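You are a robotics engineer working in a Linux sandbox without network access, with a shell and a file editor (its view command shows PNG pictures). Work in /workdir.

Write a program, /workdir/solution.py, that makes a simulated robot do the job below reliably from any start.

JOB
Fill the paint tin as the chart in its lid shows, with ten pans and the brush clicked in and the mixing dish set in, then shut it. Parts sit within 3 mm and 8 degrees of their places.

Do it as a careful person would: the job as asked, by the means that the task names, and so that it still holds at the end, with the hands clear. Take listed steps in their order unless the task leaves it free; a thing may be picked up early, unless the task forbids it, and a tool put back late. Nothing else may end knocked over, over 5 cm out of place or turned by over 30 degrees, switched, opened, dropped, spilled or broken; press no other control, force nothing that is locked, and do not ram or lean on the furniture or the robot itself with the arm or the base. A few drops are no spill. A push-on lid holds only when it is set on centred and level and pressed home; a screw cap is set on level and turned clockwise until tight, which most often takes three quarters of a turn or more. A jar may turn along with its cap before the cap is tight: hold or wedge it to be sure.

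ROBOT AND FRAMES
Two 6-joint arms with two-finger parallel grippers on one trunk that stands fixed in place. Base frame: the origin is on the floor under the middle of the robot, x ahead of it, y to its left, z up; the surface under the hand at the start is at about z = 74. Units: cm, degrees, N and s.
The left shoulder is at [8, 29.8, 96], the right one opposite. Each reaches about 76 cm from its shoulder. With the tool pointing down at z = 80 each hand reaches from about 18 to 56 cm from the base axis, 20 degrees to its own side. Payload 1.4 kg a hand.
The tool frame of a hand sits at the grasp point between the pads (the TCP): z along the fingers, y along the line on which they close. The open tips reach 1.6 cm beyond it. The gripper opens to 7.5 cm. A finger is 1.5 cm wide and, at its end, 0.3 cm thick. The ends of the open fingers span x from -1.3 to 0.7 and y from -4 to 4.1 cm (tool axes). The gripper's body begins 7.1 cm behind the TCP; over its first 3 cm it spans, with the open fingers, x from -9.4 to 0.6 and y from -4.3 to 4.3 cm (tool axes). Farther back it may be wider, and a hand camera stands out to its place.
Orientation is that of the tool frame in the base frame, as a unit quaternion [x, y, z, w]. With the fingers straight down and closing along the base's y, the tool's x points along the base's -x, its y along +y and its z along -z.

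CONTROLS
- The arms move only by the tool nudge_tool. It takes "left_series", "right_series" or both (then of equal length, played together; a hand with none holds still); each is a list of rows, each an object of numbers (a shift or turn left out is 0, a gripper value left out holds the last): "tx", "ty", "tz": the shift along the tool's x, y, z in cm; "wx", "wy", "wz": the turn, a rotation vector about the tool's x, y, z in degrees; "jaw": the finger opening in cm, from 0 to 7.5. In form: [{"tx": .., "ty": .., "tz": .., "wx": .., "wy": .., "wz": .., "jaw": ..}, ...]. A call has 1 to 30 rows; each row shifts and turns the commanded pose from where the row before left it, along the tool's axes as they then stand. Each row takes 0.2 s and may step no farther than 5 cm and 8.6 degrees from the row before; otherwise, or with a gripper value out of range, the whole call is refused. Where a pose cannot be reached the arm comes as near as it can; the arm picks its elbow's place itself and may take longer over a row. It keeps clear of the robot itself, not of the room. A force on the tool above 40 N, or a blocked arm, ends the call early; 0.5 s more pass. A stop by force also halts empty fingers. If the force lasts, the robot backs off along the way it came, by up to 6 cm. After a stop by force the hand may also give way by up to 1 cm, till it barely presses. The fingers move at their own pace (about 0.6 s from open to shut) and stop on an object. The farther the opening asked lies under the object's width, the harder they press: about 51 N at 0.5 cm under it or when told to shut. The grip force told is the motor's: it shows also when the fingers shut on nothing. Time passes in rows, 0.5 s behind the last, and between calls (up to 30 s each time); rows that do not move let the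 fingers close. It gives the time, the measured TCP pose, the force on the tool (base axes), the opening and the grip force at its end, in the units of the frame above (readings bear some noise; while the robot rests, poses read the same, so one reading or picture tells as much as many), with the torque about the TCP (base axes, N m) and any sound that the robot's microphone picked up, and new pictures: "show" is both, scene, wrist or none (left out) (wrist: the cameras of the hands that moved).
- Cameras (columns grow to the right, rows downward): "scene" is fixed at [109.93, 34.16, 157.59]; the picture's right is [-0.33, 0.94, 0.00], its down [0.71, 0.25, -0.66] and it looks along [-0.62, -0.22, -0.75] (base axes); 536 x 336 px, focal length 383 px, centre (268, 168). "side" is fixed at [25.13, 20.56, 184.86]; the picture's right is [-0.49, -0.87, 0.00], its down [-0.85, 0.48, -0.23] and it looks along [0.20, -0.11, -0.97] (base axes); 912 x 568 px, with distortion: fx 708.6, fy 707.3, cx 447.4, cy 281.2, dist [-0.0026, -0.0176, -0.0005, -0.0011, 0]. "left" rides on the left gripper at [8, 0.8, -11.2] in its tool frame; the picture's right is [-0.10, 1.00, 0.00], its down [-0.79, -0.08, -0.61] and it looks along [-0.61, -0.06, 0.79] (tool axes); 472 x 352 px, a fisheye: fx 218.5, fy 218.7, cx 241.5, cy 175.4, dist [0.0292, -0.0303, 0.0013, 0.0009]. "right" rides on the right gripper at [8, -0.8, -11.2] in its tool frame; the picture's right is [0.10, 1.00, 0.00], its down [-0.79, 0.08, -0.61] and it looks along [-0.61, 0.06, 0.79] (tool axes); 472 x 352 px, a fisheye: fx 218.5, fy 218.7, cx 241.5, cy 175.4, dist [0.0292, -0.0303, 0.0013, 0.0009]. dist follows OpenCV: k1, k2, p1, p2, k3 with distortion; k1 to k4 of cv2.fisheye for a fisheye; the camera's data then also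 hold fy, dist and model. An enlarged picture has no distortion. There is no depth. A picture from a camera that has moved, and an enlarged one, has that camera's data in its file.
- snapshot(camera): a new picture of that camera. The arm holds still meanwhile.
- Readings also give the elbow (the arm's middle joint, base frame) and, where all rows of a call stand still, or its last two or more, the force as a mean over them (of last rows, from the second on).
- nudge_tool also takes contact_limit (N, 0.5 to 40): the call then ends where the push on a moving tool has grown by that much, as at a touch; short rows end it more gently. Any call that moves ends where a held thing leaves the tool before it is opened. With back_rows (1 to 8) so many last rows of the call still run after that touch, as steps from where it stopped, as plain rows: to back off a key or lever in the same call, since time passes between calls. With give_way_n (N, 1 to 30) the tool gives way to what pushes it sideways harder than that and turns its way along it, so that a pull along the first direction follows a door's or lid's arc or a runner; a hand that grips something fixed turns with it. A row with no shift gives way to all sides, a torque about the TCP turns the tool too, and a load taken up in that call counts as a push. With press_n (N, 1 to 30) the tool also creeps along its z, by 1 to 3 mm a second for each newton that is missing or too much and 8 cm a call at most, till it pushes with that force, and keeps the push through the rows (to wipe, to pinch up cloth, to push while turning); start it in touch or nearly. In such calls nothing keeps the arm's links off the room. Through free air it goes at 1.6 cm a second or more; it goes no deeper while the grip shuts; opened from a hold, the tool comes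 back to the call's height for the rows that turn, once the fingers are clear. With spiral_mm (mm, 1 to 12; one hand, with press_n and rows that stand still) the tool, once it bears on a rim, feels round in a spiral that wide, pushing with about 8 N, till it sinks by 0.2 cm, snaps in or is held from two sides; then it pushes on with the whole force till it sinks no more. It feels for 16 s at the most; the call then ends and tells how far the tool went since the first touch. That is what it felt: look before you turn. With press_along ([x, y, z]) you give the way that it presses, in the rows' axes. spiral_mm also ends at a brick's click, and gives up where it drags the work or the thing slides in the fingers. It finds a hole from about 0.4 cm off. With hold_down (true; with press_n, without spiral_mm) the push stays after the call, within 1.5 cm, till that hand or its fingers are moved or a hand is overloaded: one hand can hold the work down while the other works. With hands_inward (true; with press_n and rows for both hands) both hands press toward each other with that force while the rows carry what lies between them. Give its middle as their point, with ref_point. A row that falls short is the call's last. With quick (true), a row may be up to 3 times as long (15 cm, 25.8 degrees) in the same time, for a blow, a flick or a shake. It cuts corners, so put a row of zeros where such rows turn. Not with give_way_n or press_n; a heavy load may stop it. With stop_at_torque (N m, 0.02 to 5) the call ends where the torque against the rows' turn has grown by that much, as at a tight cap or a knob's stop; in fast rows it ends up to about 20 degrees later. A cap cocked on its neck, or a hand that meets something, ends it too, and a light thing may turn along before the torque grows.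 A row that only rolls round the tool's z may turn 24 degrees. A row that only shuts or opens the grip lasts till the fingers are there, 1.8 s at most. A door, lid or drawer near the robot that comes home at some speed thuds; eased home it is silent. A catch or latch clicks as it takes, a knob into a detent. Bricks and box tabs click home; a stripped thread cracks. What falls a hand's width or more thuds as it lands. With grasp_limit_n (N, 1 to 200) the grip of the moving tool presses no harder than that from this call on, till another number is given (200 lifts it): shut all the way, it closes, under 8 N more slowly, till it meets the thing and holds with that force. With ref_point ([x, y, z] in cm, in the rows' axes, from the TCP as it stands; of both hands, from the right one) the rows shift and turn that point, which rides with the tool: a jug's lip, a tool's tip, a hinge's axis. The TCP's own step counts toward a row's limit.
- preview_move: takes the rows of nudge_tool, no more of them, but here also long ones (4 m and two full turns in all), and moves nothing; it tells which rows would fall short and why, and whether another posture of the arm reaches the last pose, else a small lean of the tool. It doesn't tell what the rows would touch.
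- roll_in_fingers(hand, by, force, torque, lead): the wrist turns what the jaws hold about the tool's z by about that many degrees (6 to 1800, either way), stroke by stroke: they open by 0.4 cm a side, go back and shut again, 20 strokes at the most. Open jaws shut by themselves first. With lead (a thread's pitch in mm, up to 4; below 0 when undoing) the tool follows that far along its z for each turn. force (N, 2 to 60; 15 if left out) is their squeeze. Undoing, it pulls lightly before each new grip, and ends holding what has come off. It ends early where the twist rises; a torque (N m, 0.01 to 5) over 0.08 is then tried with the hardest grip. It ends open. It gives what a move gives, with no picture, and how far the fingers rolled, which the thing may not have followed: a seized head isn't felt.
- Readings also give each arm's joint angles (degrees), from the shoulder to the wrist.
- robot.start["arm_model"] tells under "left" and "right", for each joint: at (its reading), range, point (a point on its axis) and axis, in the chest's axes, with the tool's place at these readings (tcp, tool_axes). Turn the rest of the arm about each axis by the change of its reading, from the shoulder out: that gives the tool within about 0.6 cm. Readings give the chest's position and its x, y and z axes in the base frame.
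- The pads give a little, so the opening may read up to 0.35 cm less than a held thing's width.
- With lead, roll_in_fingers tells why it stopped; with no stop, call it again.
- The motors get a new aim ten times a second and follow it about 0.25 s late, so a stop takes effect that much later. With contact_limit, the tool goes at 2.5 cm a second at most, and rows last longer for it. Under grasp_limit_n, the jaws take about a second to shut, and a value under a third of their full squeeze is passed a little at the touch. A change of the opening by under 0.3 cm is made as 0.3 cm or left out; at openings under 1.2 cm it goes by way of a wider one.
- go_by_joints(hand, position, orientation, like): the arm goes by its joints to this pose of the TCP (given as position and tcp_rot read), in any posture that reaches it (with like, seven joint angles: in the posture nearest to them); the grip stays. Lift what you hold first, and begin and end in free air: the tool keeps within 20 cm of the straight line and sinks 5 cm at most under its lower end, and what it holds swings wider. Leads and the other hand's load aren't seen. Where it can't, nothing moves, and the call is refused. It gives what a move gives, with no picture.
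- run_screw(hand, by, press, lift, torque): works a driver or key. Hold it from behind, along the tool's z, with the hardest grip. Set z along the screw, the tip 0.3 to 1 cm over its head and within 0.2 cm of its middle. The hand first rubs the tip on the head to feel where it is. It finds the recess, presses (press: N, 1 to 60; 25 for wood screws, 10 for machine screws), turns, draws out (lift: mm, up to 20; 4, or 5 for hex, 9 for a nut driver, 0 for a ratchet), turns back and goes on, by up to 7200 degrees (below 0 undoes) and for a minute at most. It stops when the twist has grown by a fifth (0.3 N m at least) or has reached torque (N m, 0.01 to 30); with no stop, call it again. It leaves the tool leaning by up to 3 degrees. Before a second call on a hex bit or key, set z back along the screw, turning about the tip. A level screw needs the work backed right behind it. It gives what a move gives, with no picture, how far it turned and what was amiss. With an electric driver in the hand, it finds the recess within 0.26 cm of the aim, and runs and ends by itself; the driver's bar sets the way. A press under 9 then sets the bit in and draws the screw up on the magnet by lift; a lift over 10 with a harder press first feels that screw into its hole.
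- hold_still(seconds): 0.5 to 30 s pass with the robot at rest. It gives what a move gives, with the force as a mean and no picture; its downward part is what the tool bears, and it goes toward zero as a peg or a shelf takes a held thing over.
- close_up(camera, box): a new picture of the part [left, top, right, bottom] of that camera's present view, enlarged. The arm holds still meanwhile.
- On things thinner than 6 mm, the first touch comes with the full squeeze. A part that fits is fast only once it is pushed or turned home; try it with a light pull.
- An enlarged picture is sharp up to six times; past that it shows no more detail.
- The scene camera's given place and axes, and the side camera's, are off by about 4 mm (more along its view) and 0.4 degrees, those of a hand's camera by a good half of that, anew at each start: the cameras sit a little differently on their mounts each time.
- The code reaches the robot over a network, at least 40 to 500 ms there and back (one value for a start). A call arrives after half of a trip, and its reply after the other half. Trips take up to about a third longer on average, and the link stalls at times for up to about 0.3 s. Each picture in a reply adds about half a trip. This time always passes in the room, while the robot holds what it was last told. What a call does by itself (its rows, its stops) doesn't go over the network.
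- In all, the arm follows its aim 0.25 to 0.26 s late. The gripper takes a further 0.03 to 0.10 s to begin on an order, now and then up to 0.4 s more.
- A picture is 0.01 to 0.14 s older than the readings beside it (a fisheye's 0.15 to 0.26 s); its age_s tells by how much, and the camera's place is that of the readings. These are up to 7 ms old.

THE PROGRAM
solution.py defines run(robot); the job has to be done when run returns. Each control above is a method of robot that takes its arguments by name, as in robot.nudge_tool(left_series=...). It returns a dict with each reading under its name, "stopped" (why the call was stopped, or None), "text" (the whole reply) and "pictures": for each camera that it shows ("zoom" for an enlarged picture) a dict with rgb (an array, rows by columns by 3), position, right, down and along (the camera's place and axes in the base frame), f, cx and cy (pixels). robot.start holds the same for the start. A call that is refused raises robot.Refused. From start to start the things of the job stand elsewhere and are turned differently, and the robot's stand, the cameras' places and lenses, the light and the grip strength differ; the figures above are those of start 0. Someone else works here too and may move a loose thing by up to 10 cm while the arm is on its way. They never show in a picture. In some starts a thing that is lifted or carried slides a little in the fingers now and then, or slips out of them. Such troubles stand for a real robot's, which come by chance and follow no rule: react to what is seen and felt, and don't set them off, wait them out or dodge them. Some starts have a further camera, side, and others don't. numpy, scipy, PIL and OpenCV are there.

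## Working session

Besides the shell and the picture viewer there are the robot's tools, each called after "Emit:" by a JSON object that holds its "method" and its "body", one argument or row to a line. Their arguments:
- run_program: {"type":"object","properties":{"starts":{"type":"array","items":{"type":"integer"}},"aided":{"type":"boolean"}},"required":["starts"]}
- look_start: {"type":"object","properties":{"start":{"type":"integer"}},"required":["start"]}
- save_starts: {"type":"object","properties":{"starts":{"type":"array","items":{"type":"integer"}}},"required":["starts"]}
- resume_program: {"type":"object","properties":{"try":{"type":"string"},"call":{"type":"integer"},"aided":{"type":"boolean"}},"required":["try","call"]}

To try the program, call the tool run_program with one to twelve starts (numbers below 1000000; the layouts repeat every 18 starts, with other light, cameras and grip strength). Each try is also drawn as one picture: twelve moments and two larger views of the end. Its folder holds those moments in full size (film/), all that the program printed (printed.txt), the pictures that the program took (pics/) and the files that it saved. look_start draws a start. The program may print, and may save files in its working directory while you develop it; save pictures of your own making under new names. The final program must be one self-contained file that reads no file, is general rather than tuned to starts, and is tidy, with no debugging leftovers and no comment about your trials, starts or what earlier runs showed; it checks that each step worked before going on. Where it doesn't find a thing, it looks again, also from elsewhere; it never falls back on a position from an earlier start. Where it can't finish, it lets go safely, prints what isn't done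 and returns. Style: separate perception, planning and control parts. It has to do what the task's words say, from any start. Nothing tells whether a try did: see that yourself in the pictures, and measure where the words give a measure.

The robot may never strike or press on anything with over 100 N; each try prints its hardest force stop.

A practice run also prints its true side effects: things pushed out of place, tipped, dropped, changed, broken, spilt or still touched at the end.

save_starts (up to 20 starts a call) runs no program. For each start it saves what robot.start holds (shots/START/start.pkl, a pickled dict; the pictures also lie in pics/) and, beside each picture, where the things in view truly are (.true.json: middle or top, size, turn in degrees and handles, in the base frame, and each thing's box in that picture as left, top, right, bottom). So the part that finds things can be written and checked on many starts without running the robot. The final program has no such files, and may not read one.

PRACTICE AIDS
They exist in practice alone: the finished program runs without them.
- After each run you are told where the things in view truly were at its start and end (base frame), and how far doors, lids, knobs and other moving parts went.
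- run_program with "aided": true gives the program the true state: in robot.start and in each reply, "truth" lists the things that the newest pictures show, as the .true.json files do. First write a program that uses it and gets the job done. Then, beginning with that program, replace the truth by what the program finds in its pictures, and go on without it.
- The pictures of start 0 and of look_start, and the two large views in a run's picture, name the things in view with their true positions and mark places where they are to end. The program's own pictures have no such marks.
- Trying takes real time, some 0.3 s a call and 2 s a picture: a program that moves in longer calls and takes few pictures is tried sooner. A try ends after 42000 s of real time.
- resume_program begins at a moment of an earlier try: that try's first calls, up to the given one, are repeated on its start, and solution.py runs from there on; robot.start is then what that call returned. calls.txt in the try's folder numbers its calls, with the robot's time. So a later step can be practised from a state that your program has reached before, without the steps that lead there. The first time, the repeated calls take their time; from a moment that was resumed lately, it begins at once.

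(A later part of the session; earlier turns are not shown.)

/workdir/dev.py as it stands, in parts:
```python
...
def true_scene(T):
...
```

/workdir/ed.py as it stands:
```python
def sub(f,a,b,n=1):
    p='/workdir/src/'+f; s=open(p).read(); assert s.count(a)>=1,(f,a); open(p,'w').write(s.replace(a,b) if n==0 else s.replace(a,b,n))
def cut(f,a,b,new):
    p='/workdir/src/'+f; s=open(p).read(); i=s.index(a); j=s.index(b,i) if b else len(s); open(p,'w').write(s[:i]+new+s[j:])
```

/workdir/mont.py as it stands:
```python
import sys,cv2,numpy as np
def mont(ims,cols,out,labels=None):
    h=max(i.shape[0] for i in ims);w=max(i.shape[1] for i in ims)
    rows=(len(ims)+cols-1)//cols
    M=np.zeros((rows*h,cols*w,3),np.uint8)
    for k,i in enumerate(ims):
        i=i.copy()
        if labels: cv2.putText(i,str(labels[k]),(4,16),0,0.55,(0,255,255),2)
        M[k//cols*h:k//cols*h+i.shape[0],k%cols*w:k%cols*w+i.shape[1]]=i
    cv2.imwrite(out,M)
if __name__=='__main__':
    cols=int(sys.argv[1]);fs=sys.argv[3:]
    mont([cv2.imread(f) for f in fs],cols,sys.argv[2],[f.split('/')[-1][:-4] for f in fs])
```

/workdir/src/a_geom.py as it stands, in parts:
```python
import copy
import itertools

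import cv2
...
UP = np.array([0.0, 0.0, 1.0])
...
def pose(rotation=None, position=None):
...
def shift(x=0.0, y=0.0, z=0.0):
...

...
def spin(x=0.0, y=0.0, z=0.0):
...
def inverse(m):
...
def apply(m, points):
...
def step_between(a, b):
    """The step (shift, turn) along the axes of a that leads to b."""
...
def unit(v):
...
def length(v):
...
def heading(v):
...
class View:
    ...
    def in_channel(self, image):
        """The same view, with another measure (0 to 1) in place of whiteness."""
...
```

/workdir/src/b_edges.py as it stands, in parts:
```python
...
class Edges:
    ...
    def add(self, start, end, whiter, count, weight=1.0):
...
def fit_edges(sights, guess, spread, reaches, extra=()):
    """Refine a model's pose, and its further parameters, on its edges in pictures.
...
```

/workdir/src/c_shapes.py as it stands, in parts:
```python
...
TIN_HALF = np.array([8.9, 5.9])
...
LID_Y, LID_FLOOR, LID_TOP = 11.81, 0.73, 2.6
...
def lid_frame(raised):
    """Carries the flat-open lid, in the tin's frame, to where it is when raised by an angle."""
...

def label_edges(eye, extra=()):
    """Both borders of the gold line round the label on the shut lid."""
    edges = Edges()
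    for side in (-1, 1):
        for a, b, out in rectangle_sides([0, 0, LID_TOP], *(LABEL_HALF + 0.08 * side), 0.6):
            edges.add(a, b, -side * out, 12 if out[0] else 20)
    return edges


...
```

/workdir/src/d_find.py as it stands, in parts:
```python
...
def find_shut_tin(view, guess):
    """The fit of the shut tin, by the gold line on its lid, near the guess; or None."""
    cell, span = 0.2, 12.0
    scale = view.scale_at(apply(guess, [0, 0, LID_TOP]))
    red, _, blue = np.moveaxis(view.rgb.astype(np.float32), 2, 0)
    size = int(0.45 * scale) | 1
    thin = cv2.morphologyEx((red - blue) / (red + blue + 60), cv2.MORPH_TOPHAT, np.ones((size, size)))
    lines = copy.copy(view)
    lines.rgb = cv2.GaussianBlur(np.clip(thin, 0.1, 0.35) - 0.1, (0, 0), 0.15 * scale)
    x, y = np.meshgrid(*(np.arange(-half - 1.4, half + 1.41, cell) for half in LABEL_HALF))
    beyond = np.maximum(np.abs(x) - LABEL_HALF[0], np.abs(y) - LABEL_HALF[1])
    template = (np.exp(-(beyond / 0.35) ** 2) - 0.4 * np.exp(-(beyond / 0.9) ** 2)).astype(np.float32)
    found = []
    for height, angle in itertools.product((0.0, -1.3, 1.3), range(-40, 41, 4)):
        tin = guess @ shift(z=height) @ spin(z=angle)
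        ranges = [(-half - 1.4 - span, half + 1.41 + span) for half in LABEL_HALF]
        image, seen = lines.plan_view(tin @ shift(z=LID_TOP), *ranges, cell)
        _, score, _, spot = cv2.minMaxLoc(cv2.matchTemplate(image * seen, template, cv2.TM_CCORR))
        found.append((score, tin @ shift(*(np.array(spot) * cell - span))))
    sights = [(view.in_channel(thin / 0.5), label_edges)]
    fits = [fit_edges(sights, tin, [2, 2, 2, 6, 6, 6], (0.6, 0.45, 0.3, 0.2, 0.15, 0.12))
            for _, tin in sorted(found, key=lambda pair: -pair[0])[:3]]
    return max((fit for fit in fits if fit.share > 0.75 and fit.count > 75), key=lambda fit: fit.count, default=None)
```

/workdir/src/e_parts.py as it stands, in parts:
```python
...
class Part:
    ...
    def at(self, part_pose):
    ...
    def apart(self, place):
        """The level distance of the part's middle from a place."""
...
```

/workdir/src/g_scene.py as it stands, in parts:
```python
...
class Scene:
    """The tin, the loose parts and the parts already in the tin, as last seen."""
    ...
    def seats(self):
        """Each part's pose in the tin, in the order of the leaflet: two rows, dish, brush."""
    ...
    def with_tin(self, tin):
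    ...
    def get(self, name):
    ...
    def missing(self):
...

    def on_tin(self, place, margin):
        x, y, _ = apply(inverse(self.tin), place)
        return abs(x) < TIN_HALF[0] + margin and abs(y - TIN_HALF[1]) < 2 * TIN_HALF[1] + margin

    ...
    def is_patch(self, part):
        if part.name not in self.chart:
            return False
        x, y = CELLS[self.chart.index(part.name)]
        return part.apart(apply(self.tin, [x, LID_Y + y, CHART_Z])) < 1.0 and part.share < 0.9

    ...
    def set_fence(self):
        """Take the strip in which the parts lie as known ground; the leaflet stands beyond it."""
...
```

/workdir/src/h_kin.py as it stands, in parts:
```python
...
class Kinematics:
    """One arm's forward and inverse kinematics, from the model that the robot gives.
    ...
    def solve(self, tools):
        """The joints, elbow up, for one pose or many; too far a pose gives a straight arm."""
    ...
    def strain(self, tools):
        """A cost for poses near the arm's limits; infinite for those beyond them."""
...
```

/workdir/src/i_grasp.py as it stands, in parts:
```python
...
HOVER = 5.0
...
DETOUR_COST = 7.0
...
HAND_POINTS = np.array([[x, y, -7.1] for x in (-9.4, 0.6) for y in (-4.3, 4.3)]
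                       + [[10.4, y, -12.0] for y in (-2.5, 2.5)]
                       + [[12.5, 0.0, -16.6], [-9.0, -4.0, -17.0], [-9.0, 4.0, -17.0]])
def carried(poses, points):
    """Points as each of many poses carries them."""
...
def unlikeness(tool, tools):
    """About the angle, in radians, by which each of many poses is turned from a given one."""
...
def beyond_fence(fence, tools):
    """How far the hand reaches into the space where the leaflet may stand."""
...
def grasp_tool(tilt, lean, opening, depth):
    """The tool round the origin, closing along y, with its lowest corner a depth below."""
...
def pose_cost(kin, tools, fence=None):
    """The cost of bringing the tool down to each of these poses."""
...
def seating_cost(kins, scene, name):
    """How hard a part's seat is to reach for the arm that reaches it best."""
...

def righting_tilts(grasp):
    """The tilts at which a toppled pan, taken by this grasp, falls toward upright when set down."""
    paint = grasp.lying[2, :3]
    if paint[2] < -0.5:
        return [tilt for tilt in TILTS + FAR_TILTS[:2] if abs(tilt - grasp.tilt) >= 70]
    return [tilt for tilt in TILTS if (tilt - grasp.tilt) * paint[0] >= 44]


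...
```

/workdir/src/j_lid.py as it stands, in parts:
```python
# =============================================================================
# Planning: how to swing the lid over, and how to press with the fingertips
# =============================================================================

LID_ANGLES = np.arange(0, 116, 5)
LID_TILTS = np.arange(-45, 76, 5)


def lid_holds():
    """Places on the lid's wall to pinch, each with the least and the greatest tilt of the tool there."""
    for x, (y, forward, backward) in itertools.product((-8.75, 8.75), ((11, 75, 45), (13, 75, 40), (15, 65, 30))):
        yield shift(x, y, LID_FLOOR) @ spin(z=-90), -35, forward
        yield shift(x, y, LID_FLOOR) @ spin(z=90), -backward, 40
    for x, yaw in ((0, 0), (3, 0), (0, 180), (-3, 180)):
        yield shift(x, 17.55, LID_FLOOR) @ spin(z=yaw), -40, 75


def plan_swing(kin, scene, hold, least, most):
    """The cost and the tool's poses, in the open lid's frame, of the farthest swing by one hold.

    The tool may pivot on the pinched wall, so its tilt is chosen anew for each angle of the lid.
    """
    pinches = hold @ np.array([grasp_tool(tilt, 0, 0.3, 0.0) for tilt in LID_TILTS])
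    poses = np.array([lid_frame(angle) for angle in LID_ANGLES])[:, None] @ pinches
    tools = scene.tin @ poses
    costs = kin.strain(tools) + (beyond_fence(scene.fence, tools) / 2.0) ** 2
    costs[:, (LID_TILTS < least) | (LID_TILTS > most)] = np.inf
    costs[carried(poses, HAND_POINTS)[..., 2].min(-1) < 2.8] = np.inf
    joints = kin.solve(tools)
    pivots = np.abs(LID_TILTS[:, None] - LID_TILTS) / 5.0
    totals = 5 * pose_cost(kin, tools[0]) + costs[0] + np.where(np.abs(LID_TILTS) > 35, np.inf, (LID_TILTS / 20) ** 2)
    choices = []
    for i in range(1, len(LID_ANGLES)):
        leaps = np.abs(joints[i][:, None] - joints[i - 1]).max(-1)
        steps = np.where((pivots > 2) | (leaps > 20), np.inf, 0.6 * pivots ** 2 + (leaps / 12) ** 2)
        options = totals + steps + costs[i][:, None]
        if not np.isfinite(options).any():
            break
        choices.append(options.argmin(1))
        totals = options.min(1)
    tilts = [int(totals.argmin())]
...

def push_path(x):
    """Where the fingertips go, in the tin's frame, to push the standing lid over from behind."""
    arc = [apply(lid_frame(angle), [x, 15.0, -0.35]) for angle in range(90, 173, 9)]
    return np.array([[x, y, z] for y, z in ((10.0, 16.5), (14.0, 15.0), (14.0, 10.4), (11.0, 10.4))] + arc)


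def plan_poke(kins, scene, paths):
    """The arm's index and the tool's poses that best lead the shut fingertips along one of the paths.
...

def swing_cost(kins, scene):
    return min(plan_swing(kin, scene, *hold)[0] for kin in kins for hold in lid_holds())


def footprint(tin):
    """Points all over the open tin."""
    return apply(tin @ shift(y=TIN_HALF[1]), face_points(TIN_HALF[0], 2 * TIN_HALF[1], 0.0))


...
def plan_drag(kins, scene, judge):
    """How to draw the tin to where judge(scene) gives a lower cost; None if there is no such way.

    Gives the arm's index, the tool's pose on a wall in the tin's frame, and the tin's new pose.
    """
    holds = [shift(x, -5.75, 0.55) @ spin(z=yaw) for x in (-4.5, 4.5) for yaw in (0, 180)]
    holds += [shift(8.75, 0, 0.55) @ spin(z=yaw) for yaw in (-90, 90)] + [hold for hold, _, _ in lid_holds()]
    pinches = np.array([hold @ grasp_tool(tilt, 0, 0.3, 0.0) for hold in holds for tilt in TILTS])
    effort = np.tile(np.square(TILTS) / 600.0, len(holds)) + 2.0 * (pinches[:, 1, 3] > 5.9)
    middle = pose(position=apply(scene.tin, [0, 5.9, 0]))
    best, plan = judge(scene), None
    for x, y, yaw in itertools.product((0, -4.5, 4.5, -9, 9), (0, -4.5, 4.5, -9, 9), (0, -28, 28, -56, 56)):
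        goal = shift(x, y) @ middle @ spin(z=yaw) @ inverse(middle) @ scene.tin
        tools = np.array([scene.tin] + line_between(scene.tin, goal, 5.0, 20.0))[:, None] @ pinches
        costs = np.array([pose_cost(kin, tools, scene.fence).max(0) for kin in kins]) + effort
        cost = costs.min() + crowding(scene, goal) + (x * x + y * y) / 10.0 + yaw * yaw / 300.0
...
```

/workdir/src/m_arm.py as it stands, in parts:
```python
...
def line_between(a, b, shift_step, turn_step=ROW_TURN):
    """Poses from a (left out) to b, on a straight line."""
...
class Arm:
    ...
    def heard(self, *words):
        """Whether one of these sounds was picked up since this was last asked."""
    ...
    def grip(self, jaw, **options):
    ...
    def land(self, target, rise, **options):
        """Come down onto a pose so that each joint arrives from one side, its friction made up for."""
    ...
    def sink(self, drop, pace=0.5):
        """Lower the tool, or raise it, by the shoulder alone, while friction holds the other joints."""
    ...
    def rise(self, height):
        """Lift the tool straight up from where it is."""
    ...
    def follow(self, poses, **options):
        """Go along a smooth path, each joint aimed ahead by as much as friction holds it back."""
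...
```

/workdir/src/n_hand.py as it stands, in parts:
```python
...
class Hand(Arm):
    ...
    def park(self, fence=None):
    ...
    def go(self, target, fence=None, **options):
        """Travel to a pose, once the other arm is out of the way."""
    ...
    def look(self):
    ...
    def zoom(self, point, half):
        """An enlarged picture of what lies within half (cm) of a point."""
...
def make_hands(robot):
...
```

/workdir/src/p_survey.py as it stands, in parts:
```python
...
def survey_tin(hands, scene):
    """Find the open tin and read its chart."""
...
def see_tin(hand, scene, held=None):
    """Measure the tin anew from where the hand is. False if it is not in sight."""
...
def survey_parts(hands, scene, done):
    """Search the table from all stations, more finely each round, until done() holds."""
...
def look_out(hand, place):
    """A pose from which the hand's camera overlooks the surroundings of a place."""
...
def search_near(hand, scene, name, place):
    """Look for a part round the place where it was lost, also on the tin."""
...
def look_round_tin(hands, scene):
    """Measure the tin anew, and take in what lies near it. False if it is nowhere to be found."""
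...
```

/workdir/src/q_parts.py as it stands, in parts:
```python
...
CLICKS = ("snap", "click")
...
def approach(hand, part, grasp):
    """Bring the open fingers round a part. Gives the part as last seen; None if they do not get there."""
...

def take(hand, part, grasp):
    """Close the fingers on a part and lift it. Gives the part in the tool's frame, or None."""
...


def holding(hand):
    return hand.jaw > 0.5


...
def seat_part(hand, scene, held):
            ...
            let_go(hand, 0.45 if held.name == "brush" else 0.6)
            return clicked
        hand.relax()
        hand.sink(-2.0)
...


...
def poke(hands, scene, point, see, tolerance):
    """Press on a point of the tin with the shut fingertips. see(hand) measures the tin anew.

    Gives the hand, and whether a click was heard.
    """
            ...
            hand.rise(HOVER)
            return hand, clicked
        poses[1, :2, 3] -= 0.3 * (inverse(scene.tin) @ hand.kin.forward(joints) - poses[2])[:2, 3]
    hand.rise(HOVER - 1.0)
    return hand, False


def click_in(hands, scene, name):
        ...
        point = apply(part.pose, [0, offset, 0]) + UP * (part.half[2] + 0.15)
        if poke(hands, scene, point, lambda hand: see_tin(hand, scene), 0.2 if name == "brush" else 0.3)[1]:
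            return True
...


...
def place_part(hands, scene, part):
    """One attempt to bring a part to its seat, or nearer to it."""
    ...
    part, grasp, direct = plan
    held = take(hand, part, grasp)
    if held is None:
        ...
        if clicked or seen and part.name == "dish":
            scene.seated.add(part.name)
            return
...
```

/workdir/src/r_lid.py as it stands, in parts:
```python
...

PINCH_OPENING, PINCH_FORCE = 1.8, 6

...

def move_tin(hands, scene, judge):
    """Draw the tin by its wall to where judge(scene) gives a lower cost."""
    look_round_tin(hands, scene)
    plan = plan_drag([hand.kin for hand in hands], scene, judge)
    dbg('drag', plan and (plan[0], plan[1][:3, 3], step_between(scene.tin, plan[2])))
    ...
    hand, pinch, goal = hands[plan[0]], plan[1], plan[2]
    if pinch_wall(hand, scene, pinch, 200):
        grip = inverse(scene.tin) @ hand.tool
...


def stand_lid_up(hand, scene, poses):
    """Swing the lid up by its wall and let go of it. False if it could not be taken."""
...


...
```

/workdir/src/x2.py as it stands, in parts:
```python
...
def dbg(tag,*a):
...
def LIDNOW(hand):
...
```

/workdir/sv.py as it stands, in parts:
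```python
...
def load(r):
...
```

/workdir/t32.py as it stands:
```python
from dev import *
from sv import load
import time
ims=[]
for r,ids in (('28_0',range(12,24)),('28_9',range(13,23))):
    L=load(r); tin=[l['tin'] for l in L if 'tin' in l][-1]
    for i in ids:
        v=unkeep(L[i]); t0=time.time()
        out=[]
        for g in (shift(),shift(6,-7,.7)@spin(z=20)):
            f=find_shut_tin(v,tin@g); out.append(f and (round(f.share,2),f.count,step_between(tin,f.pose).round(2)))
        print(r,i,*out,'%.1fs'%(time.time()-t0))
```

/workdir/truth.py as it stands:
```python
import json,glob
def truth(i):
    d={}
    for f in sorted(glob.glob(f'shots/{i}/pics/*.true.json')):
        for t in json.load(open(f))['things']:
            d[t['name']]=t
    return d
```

View /workdir/v/m.png

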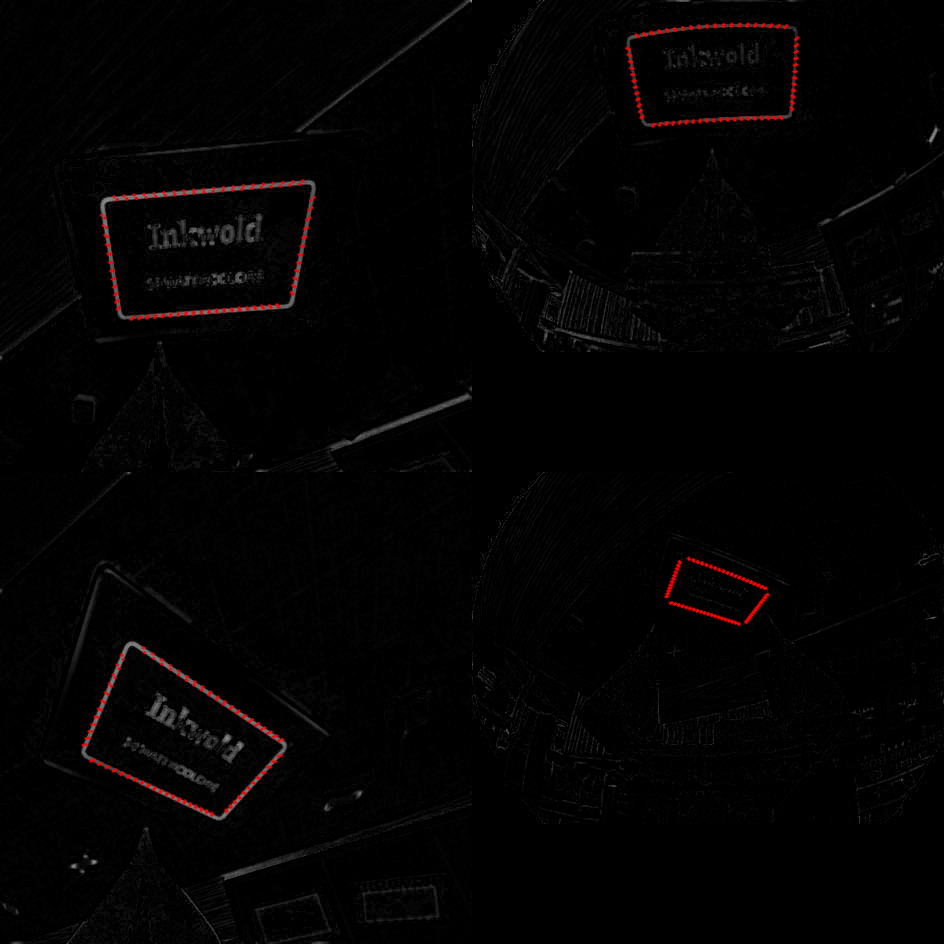

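```bash
cd /workdir; cat > /tmp/p.py <<'E'
from ed import *
sub('c_shapes.py','''def label_edges(eye, extra=()):
    """Both borders of the gold line round the label on the shut lid."""''','''def label_edges(eye, extra):
    """Both borders of the gold line round the label on the shut lid; extra holds half its width."""''')
sub('c_shapes.py','LABEL_HALF + 0.08 * side','LABEL_HALF + extra[0] * side')
sub('d_find.py','size = int(0.45 * scale) | 1\n    thin','size = int(0.4 * scale + 4) | 1\n    thin')
sub('d_find.py','np.clip(thin, 0.1, 0.35) - 0.1','np.clip(thin, 0.05, 0.2) - 0.05')
sub('d_find.py','''    sights = [(view.in_channel(thin / 0.5), label_edges)]
    fits = [fit_edges(sights, tin, [2, 2, 2, 6, 6, 6], (0.6, 0.45, 0.3, 0.2, 0.15, 0.12))''','''    sights = [(view.in_channel((thin - 0.02) / 0.4), label_edges)]
    fits = [fit_edges(sights, tin, [2, 2, 2, 6, 6, 6, 0.03], (0.6, 0.45, 0.3, 0.2, 0.15, 0.12), [2.0 / scale])''')
E
python3 /tmp/p.py; sed -i 's/step_between(tin,f.pose).round(2))/step_between(tin,f.pose).round(1),f.extra.round(2))/' t32.py; python3 t32.py | sed 's/np.float64//g;s/array//g;s/  */ /g'
```

```text
28_0 12 None None 0.8s
28_0 13 None None 0.7s
28_0 14 None None 0.8s
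28_0 15 None None 0.7s
28_0 16 None None 0.7s
28_0 17 None None 0.8s
28_0 18 ((1.0), 128, ([ 0.3, -0.1, 0. , -2.9, -0. , -1.3]), ([0.16])) ((1.0), 128, ([ 0.3, -0.1, 0. , -2.8, 0.1, -1.3]), ([0.16])) 0.8s
28_0 19 ((1.0), 128, ([ 0.3, -0.1, -0. , -3.6, 0.4, -1.5]), ([0.12])) ((1.0), 128, ([ 0.3, -0.1, -0. , -3.6, 0.4, -1.5]), ([0.13])) 0.6s
28_0 20 ((1.0), 128, ([ 0.5, -0.1, -0. , -3.3, 0.5, -1.6]), ([0.14])) ((1.0), 128, ([ 0.5, -0.1, -0. , -3.3, 0.5, -1.6]), ([0.14])) 0.7s
28_0 21 ((1.0), 128, ([ 0.7, -0. , -0.1, -3.3, 0.7, -1.4]), ([0.13])) ((1.0), 128, ([ 0.7, -0. , -0.1, -3.3, 0.7, -1.4]), ([0.13])) 0.7s
28_0 22 ((0.91), 116, ([-0.1, 0.1, -0.4, -1.2, 0.7, -1.4]), ([0.23])) ((0.91), 116, ([-0.1, 0.1, -0.4, -1.2, 0.6, -1.4]), ([0.24])) 0.7s
28_0 23 ((1.0), 128, ([-0.1, 0. , -0.5, -1. , 0. , -1.4]), ([0.12])) ((1.0), 128, ([-0.1, 0. , -0.5, -1. , 0. , -1.4]), ([0.12])) 0.5s
28_9 13 None None 0.7s
28_9 14 None None 0.7s
28_9 15 None None 0.7s
28_9 16 None None 0.7s
28_9 17 ((0.95), 122, ([ 0.7, -2.8, -0.5, -3.8, -1.4, -4.7]), ([0.19])) ((0.91), 117, ([ 0.7, -2.8, -0.5, -3.9, -1.7, -4.5]), ([0.19])) 0.6s
28_9 18 ((0.92), 118, ([ 0.7, -2.9, -0.5, -5.4, -1.5, -4.9]), ([0.12])) ((0.95), 121, ([ 0.7, -2.9, -0.5, -5.2, -1.5, -4.8]), ([0.13])) 0.5s
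28_9 19 ((0.95), 121, ([ 0.6, -2.7, -0.5, -5.1, -1.9, -4.3]), ([0.14])) ((0.95), 121, ([ 0.6, -2.7, -0.5, -5.1, -1.9, -4.3]), ([0.14])) 0.7s
28_9 20 ((0.95), 119, ([ 0.3, -2.5, -0.6, -4.8, -1.4, -4.3]), ([0.13])) ((0.95), 119, ([ 0.3, -2.5, -0.6, -4.7, -1.3, -4.3]), ([0.13])) 0.8s
28_9 21 ((0.98), 126, ([ 1.2, -2.4, -0.6, -1.9, -0.5, -4.6]), ([0.24])) ((0.99), 127, ([ 1.1, -2.3, -0.6, -1.6, -0.4, -4.7]), ([0.25])) 0.7s
28_9 22 ((1.0), 128, ([ 1.2, -2.4, -0.7, -1.7, -1.1, -4.4]), ([0.13])) ((1.0), 128, ([ 1.2, -2.4, -0.7, -1.6, -1.1, -4.4]), ([0.13])) 0.5s
```

```bash
cd /workdir; cat > /tmp/p.py <<'E'
from ed import *
cut('j_lid.py','LID_ANGLES =','def push_path','''SIDE_WALL, FAR_WALL = 8.75, 17.55
SWING_COST = 14.0


class Swing:
    """A way to stand the lid up by a wall. Over the last degrees the wall may pivot in the fingers."""

    def __init__(self, hold, tilt, pivot, end):
        self.pivot = pivot
        self.angles = np.linspace(0, end, 21)
        tilts = tilt + np.maximum(self.angles - (end - pivot), 0.0)
        self.firm = int(np.sum(tilts == tilt))
        self.pinches = hold @ np.array([grasp_tool(t, 0, 0.3, 0.0) for t in tilts])
        self.poses = np.array([lid_frame(angle) for angle in self.angles]) @ self.pinches
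        self.cost = (tilt / 35) ** 2 + (pivot / 22) ** 2 + ((100 - end) / 6) ** 2


@functools.cache
def all_swings():
    swings = []
    for end in (90, 100):
        for x, y in itertools.product((-SIDE_WALL, SIDE_WALL), (11.0, 13.5)):
            swings += [Swing(shift(x, y, LID_FLOOR) @ spin(z=-90), tilt, pivot, end)
                       for tilt in (5, 15, 25, 35, 45) for pivot in range(0, 81 - tilt, 10)]
            swings += [Swing(shift(x, y, LID_FLOOR) @ spin(z=90), tilt, 0, end) for tilt in range(-35, 6, 10)]
        swings += [Swing(shift(x, FAR_WALL, LID_FLOOR) @ spin(z=yaw), tilt, 0, end)
                   for x in (-4.5, 0.0, 4.5) for yaw in (0, 180) for tilt in range(-25, 46, 10)]
    return [swing for swing in swings if carried(swing.poses, HAND_POINTS)[..., 2].min() > 2.0]


def plan_swing(kins, scene):
    """The cost of the best way to stand the lid up, the arm's index and the swing."""
    swings = all_swings()
    tools = scene.tin @ np.array([swing.poses for swing in swings])
    costs = np.array([kin.strain(tools).max(-1) + pose_cost(kin, tools[:, 0])
                      + (np.abs(np.diff(kin.solve(tools), axis=1)).max((1, 2)) / 12) ** 4 for kin in kins])
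    costs += (beyond_fence(scene.fence, tools).max(-1) / 2.0) ** 2 + [swing.cost for swing in swings]
    for failed in scene.failures:
        near = np.linalg.norm(tools[:, 0, :3, 3] - failed[:3, 3], axis=1) < 2.0
        costs += near * np.maximum(4.0 - 6.0 * unlikeness(failed, tools[:, 0]), 0.0)
    index, best = np.unravel_index(np.argmin(costs), costs.shape)
    return costs[index, best], index, swings[best]


''')
cut('j_lid.py','def swing_cost','def footprint','')
cut('j_lid.py','    holds = [shift(x, -5.75','    pinches = np.array([hold @ grasp_tool(tilt, 0, 0.3, 0.0) for hold in holds','''    holds = [shift(x, y, z) @ spin(z=yaw) for x in (-4.5, 4.5) for yaw in (0, 180)
             for y, z in ((-5.75, 0.55), (FAR_WALL, LID_FLOOR))]
    holds += [shift(x, 12.0, LID_FLOOR) @ spin(z=yaw) for x in (-SIDE_WALL, SIDE_WALL) for yaw in (-90, 90)]
''')
sub('a_geom.py','import copy\n','import copy\nimport functools\n')
E
python3 /tmp/p.py; cat > t27.py <<'E'
from dev import *
import time
st=pickle.load(open('shots/3/start.pkl','rb'))
K=[Kinematics(st,h) for h in('left','right')]
print(len(all_swings()))
def d(p):
    c,i,s=p; m=s.pinches[0]
    return f'{c:.1f} h{i} {m[:2,3].round(0)} yaw{heading(m[:3,1])-90:.0f} t{np.degrees(np.arctan2(-m[2,0],-m[2,2])):.0f} p{s.pivot} e{s.angles[-1]:.0f}'
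for s in range(18):
    sc=true_scene(truth(s)); t0=time.time(); p=plan_swing(K,sc); t1=time.time()
    dr=plan_drag(K,sc,lambda x:plan_swing(K,x)[0])
    print(s,d(p),'|',dr and (step_between(sc.tin,dr[2]).round(0)[[0,1,5]],d(plan_swing(K,sc.with_tin(dr[2])))),'%.2f %.1fs'%(t1-t0,time.time()-t1))
E
python3 t27.py
```

```text
298
0 3.5 h1 [ 4. 18.] yaw0 t45 p0 e100 | None 0.01 0.4s
1 2.0 h0 [ 9. 12.] yaw-90 t35 p20 e100 | None 0.01 0.3s
2 3.4 h0 [-9. 12.] yaw-90 t45 p20 e100 | None 0.01 0.3s
3 3.5 h1 [ 1. 18.] yaw-180 t45 p0 e100 | None 0.01 0.3s
4 6.3 h0 [-4. 18.] yaw-180 t45 p0 e90 | None 0.01 0.3s
5 6.8 h1 [ 9. 12.] yaw-90 t45 p30 e90 | (array([ -7.,   1., -28.]), '1.9 h0 [ 9. 11.] yaw90 t-35 p0 e100') 0.01 0.4s
6 2.5 h0 [-9. 12.] yaw-90 t45 p20 e100 | None 0.01 0.3s
7 6.8 h0 [ 9. 12.] yaw-90 t45 p30 e90 | None 0.01 0.3s
8 6.7 h0 [ 9. 12.] yaw-90 t45 p30 e90 | None 0.01 0.3s
9 inf h0 [-9. 11.] yaw-90 t5 p30 e90 | (array([ -5.,   3., -56.]), '1.9 h1 [ 4. 18.] yaw0 t45 p0 e100') 0.01 0.3s
10 5.5 h0 [ 9. 12.] yaw-90 t35 p40 e100 | None 0.01 0.3s
11 6.4 h0 [-9. 12.] yaw-90 t45 p30 e90 | (array([-0.,  4.,  0.]), '3.6 h0 [-9. 12.] yaw-90 t45 p30 e100') 0.01 0.4s
12 5.4 h0 [ 9. 12.] yaw-90 t45 p30 e100 | None 0.01 0.3s
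13 6.7 h0 [ 9. 12.] yaw-90 t45 p30 e90 | None 0.01 0.4s
14 6.4 h0 [ 9. 12.] yaw-90 t45 p30 e90 | None 0.01 0.4s
15 inf h0 [-9. 11.] yaw-90 t5 p30 e90 | (array([ 0.,  3., 56.]), '3.7 h0 [-9. 11.] yaw-90 t5 p40 e100') 0.01 0.4s
16 inf h0 [-9. 11.] yaw-90 t5 p30 e90 | (array([ 3., -4., 28.]), '5.0 h0 [ 4. 18.] yaw0 t45 p0 e90') 0.01 0.4s
17 inf h0 [-9. 11.] yaw-90 t5 p30 e90 | (array([ -3.,  -4., -28.]), '2.6 h1 [ 1. 18.] yaw-180 t45 p0 e100') 0.01 0.3s
```

```bash
cd /workdir; cat > /tmp/p.py <<'E'
from ed import *
cut('r_lid.py','PINCH_OPENING,','def move_tin','''PINCH_OPENING, PIVOT_FORCE, FULL_GRIP = 1.8, 6, 200
CATCH = np.array([0.0, -4.8, LID_TOP])


def open_lid(scene):
    return scene.tin @ lid_frame(scene.raised)


def pinch_wall(hand, scene, pinch):
    """Take the lid or the base by its wall. False if that fails, or if the tin has moved meanwhile."""
    def tray():
        return open_lid(scene) if pinch[1, 3] > TIN_HALF[1] else scene.tin

    planned = tray() @ pinch
    hand.go(shift(z=HOVER) @ planned, scene.fence, jaw=PINCH_OPENING)
    if not see_tin(hand, scene) or length((tray() @ pinch - planned)[:2, 3]) > 4.5:
        return False
    for height in (1.3,) + (0.03,) * 9:
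        if not hand.land(shift(z=height) @ tray() @ pinch, 1.8) or not see_tin(hand, scene):
            break
        error = (inverse(tray()) @ hand.tool - pinch)[:3, 3]
        dbg('pinch', error)
        if error[2] < 0.1 and length(error[:2]) < 0.45:
            hand.grip(0.0)
            dbg('pinched', hand.jaw)
            if hand.jaw < 0.6:
                return True
            hand.grip(PINCH_OPENING)
    hand.rise(HOVER)
    return False


''')
sub('r_lid.py','pinch_wall(hand, scene, pinch, 200)','pinch_wall(hand, scene, pinch)')
sub('r_lid.py','''    look_round_tin(hands, scene)
    plan''','''    if not look_round_tin(hands, scene):
        return
    plan''')
cut('r_lid.py','def stand_lid_up',None,'''def stand_lid_up(hand, scene, swing):
    """Swing the lid up by its wall and let go of it."""
    if not pinch_wall(hand, scene, swing.pinches[0]):
        return
    see_tin(hand, scene)
    offset = pose(position=(inverse(open_lid(scene)) @ hand.tool - swing.pinches[0])[:3, 3])
    path = [scene.tin @ lid_frame(max(angle, scene.raised)) @ offset @ pinch
            for angle, pinch in zip(swing.angles, swing.pinches)]
    held = hand.follow(path[1:swing.firm])
    dbg('firm', step_between(path[swing.firm - 1], hand.tool), hand.jaw, hand.force, LIDNOW(hand))
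    if held and swing.pivot:
        hand.grip(0.0, grasp_limit_n=PIVOT_FORCE)
        hand.follow(path[swing.firm:])
        dbg('swung', step_between(path[-1], hand.tool), hand.jaw, hand.force, LIDNOW(hand))
    hand.grip(PINCH_OPENING, grasp_limit_n=FULL_GRIP)
    away = 2.2 * (scene.tin @ lid_frame(swing.angles[-1] - 15))[:3, 2]
    hand.follow(line_between(hand.tool, pose(position=away) @ hand.tool, 0.7))
    hand.rise(scene.tin[2, 3] + 19.0 - hand.tool[2, 3])
    dbg('left lid', LIDNOW(hand))


def push_lid_over(hands, scene):
    """Tip the standing lid onto the base with the shut fingers. Gives whether its catch clicked."""
    index, poses = plan_poke([hand.kin for hand in hands], scene, [push_path(x) for x in (0.0, -3.0, 3.0)])
    hand, path = hands[index], scene.tin @ poses
    hand.go(path[0], scene.fence, jaw=0.0)
    hand.heard()
    hand.follow([m for a, b in zip(path, path[1:]) for m in line_between(a, b, 1.0)])
    dbg('pushed', hand.force, LIDNOW(hand))
    hand.rise(HOVER + 5.0)
    return hand.heard(*CLICKS)


def see_shut_tin(hand, scene, enlarged=False):
    """Measure the shut tin from where the hand is. False if it is not in sight."""
    view = hand.zoom(apply(scene.tin, [0, 0, LID_TOP]), 17.0) if enlarged else hand.look()
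    fit = find_shut_tin(view, scene.tin)
    dbg('see shut', fit and (fit.share, fit.count, step_between(scene.tin, fit.pose)))
    if fit is not None:
        scene.tin = fit.pose
    return fit is not None


def lid_state(hands, scene, glances):
    """Look whether the lid lies "open" or "down" on the base; if neither is seen, it is "standing"."""
    middle = apply(scene.tin, [0, 3.0, 0])
    hand = min(hands, key=lambda hand: length(middle - hand.kin.shoulder))
    for side in (0.0, 10.0, -10.0)[:glances]:
        place = middle + side * unit(np.cross(UP, middle - hand.kin.shoulder))
        hand.go(shift(z=2.0) @ look_out(hand, place), scene.fence, jaw=7.5)
        if see_shut_tin(hand, scene, True):
            return "down"
        if see_tin(hand, scene):
            return "open"
    return "standing"


def shut_lid(hands, scene):
    """Stand the lid up, tip it over and press it home. Gives whether it was heard and seen to shut."""
    kins = [hand.kin for hand in hands]
    swings, pushes, presses, latched = 0, 0, 0, False
    while swings < 10 and pushes < 5 and presses < 4:
        state = lid_state(hands, scene, 3 if pushes else 1)
        dbg('LID', state, latched)
        if state == "down" and latched:
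            return True
        if state == "down":
            presses += 1
            latched = poke(hands, scene, CATCH, lambda hand: see_shut_tin(hand, scene), 0.4)
        elif state == "standing":
            pushes += 1
            latched = push_lid_over(hands, scene)
        else:
            swings += 1
            if plan_swing(kins, scene)[0] > SWING_COST or swings % 3 == 0:
                move_tin(hands, scene, lambda scene: plan_swing(kins, scene)[0])
            cost, index, swing = plan_swing(kins, scene)
            dbg('swing', cost, index, swing.pinches[0][:3, 3], swing.pivot, swing.angles[-1])
            if np.isfinite(cost):
                stand_lid_up(hands[index], scene, swing)
                scene.failures.append(scene.tin @ swing.poses[0])
    return False
''')
sub('j_lid.py','SWING_COST = 14.0','SWING_COST = 9.0')
sub('q_parts.py','''    Gives the hand, and whether a click was heard.''','''    Gives whether a click was heard.''')
sub('q_parts.py','            return hand, clicked\n','            return clicked\n')
sub('q_parts.py','    return hand, False\n','    return False\n')
sub('q_parts.py','0.2 if name == "brush" else 0.3)[1]:','0.2 if name == "brush" else 0.3):')
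cut('q_parts.py','def take(','def holding','''def lifts_tin(hand, scene, held):
    """Pull lightly at a part that is held in the tin. If the tin comes along, it is set back."""
    def height():
        see_tin(hand, scene, held)
        return np.array([hand.tool[2, 3], apply(inverse(scene.tin), hand.tool[:3, 3])[2]])

    before = height()
    hand.sink(-1.0)
    risen, freed = height() - before
    dbg('pull', risen, freed)
    if freed > 0.3 * risen:
        return False
    hand.sink(risen)
    return True


def take(hand, scene, part, grasp):
    """Close the fingers on a part and lift it. Gives the part in the tool's frame, or None."""
    part, held = approach(hand, part, grasp), None
    if part is not None:
        held = part.at(inverse(hand.tool) @ part.pose)
        held.pose[1, 3] = 0.0
        hand.grip(0.0)
        dbg('gripped', hand.jaw)
        if not grasp.width - 0.45 < hand.jaw < grasp.opening - 0.4:
            held = None
        elif scene.in_seat(part) and lifts_tin(hand, scene, held):
            held = None
            scene.seat(part.name)
        if held is None:
            hand.grip(grasp.opening)
    hand.sink(-1.0)
    hand.rise(HOVER - 1.0)
    return held


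''')
sub('q_parts.py','held = take(hand, part, grasp)','held = take(hand, scene, part, grasp)')
sub('q_parts.py','scene.seated.add(part.name)','scene.seat(part.name)')
sub('g_scene.py','''    def on_tin(self''','''    def seat(self, name):
        self.seated.add(name)
        self.loose = [part for part in self.loose if part.name != name]

    def in_seat(self, part):
        return part.name in self.seats and part.apart((self.tin @ self.seats[part.name])[:3, 3]) < 0.6

    def on_tin(self''')
open('/workdir/src/w_run.py','w').write('''# =============================================================================
# The job
# =============================================================================


def find_part(hands, scene, name):
    """The part of this name; failing that, a toppled pan whose paint is not in sight; or None."""
    if scene.get(name) is None:
        look_round_tin(hands, scene)
        middle = scene.tin[:3, 3]
        if not search_near(min(hands, key=lambda hand: length(middle - hand.kin.shoulder)), scene, name, middle):
            survey_parts(hands, scene, lambda: scene.get(name) is not None)
    blanks = [part for part in scene.loose if part.name == "blank" and name in scene.chart]
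    return scene.get(name) or max(blanks, key=lambda part: part.share, default=None)


def fill_seat(hands, scene, name):
    """Keep at one part until it is in its seat, or is nowhere to be found."""
    kins = [hand.kin for hand in hands]
    for attempt in range(12):
        part = None if name in scene.seated else find_part(hands, scene, name)
        if part is None:
            return
        dbg('PART', name, attempt, part.name, part.position)
        if seating_cost(kins, scene, name) > DETOUR_COST - 1.0:
            move_tin(hands, scene, lambda scene: filling_cost(kins, scene))
        place_part(hands, scene, part)


def do_job(hands, scene):
    """Gives a list of what is not done."""
    if not survey_tin(hands, scene):
        return ["the open tin was not found"]
    dbg('chart', scene.chart)
    survey_parts(hands, scene, lambda: not scene.missing())
    if not scene.loose:
        return ["no parts were found"]
    scene.set_fence()
    dbg('MISSING', scene.missing(), scene.fence)
    for name in list(scene.seats) * 2:
        fill_seat(hands, scene, name)
    undone = [f"{name} is not in its place" for name in scene.seats if name not in scene.seated]
    dbg('FILLED', undone)
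    if undone:
        return undone + ["the lid is left open"]
    return [] if shut_lid(hands, scene) else ["the lid was not heard and seen to shut"]


def run(robot):
    hands, scene = make_hands(robot), Scene()
    undone = do_job(hands, scene)
    for hand in hands:
        hand.park(scene.fence)
    print("Not done: " + "; ".join(undone) + "." if undone else "The tin is filled and shut.")
''')
sub('i_grasp.py','def righting_tilts','''def filling_cost(kins, scene):
    """How hard the empty seats are to reach, where the tin stands."""
    return 4.0 * max(seating_cost(kins, scene, name) for name in scene.seats if name not in scene.seated)


def righting_tilts''')
E
python3 /tmp/p.py; python3 build.py src/x2.py; cat > t35.py <<'E'
from dev import *
import time
st=pickle.load(open('shots/3/start.pkl','rb'))
K=[Kinematics(st,h) for h in('left','right')]
for s in range(18):
    sc=true_scene(truth(s)); t0=time.time(); c=[seating_cost(K,sc,n) for n in sc.seats]; print(s,np.round(c,1),'%.2f'%(time.time()-t0))
sc=true_scene(truth(9)); sc.tin=shift(7)@sc.tin; t0=time.time(); print(filling_cost(K,sc)); p=plan_drag(K,sc,lambda s:filling_cost(K,s)); print(step_between(sc.tin,p[2]),filling_cost(K,sc.with_tin(p[2])),time.time()-t0)
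E
python3 t35.py
```

```text
0 [0. 0. 0. 0. 0. 0. 0. 0. 0. 0. 0. 0.] 0.64
1 [0. 0. 0. 0. 0. 0. 0. 0. 0. 0. 0. 0.] 0.63
2 [0. 0. 0. 0. 0. 0. 0. 0. 0. 0. 0. 0.] 0.63
3 [0. 0. 0. 0. 0. 0. 0. 0. 0. 0. 0. 0.] 0.64
4 [0.  0.1 0.3 0.3 0.7 0.  0.  0.1 0.1 0.3 0.  0.1] 0.63
5 [0. 0. 0. 0. 0. 0. 0. 0. 0. 0. 0. 0.] 0.64
6 [0. 0. 0. 0. 0. 0. 0. 0. 0. 0. 0. 0.] 0.63
7 [0.  0.  0.  0.  0.  0.1 0.  0.  0.  0.  0.  0. ] 0.64
8 [0.  0.  0.  0.  0.  0.3 0.1 0.  0.  0.  0.  0. ] 0.64
9 [0.3 0.1 0.1 0.  0.  1.9 1.4 0.8 0.4 0.1 0.1 0.3] 0.65
10 [0. 0. 0. 0. 0. 0. 0. 0. 0. 0. 0. 0.] 0.64
11 [0. 0. 0. 0. 0. 0. 0. 0. 0. 0. 0. 0.] 0.64
12 [0. 0. 0. 0. 0. 0. 0. 0. 0. 0. 0. 0.] 0.64
13 [0.  0.  0.  0.  0.  0.3 0.1 0.1 0.  0.  0.  0. ] 0.64
14 [0.  0.  0.1 0.1 0.3 0.1 0.1 0.3 0.7 0.7 0.  0.1] 0.64
15 [0.1 0.1 0.  0.  0.  0.  0.  0.  0.  0.  0.1 0. ] 0.64
16 [0.7 0.3 0.3 0.1 0.  0.1 0.  0.  0.  0.  0.1 0. ] 0.64
17 [0. 0. 0. 0. 0. 0. 0. 0. 0. 0. 0. 0.] 0.62
inf
[0.157 8.999 0.    0.    0.    0.   ] 4.381878125211172 9.757303476333618
```

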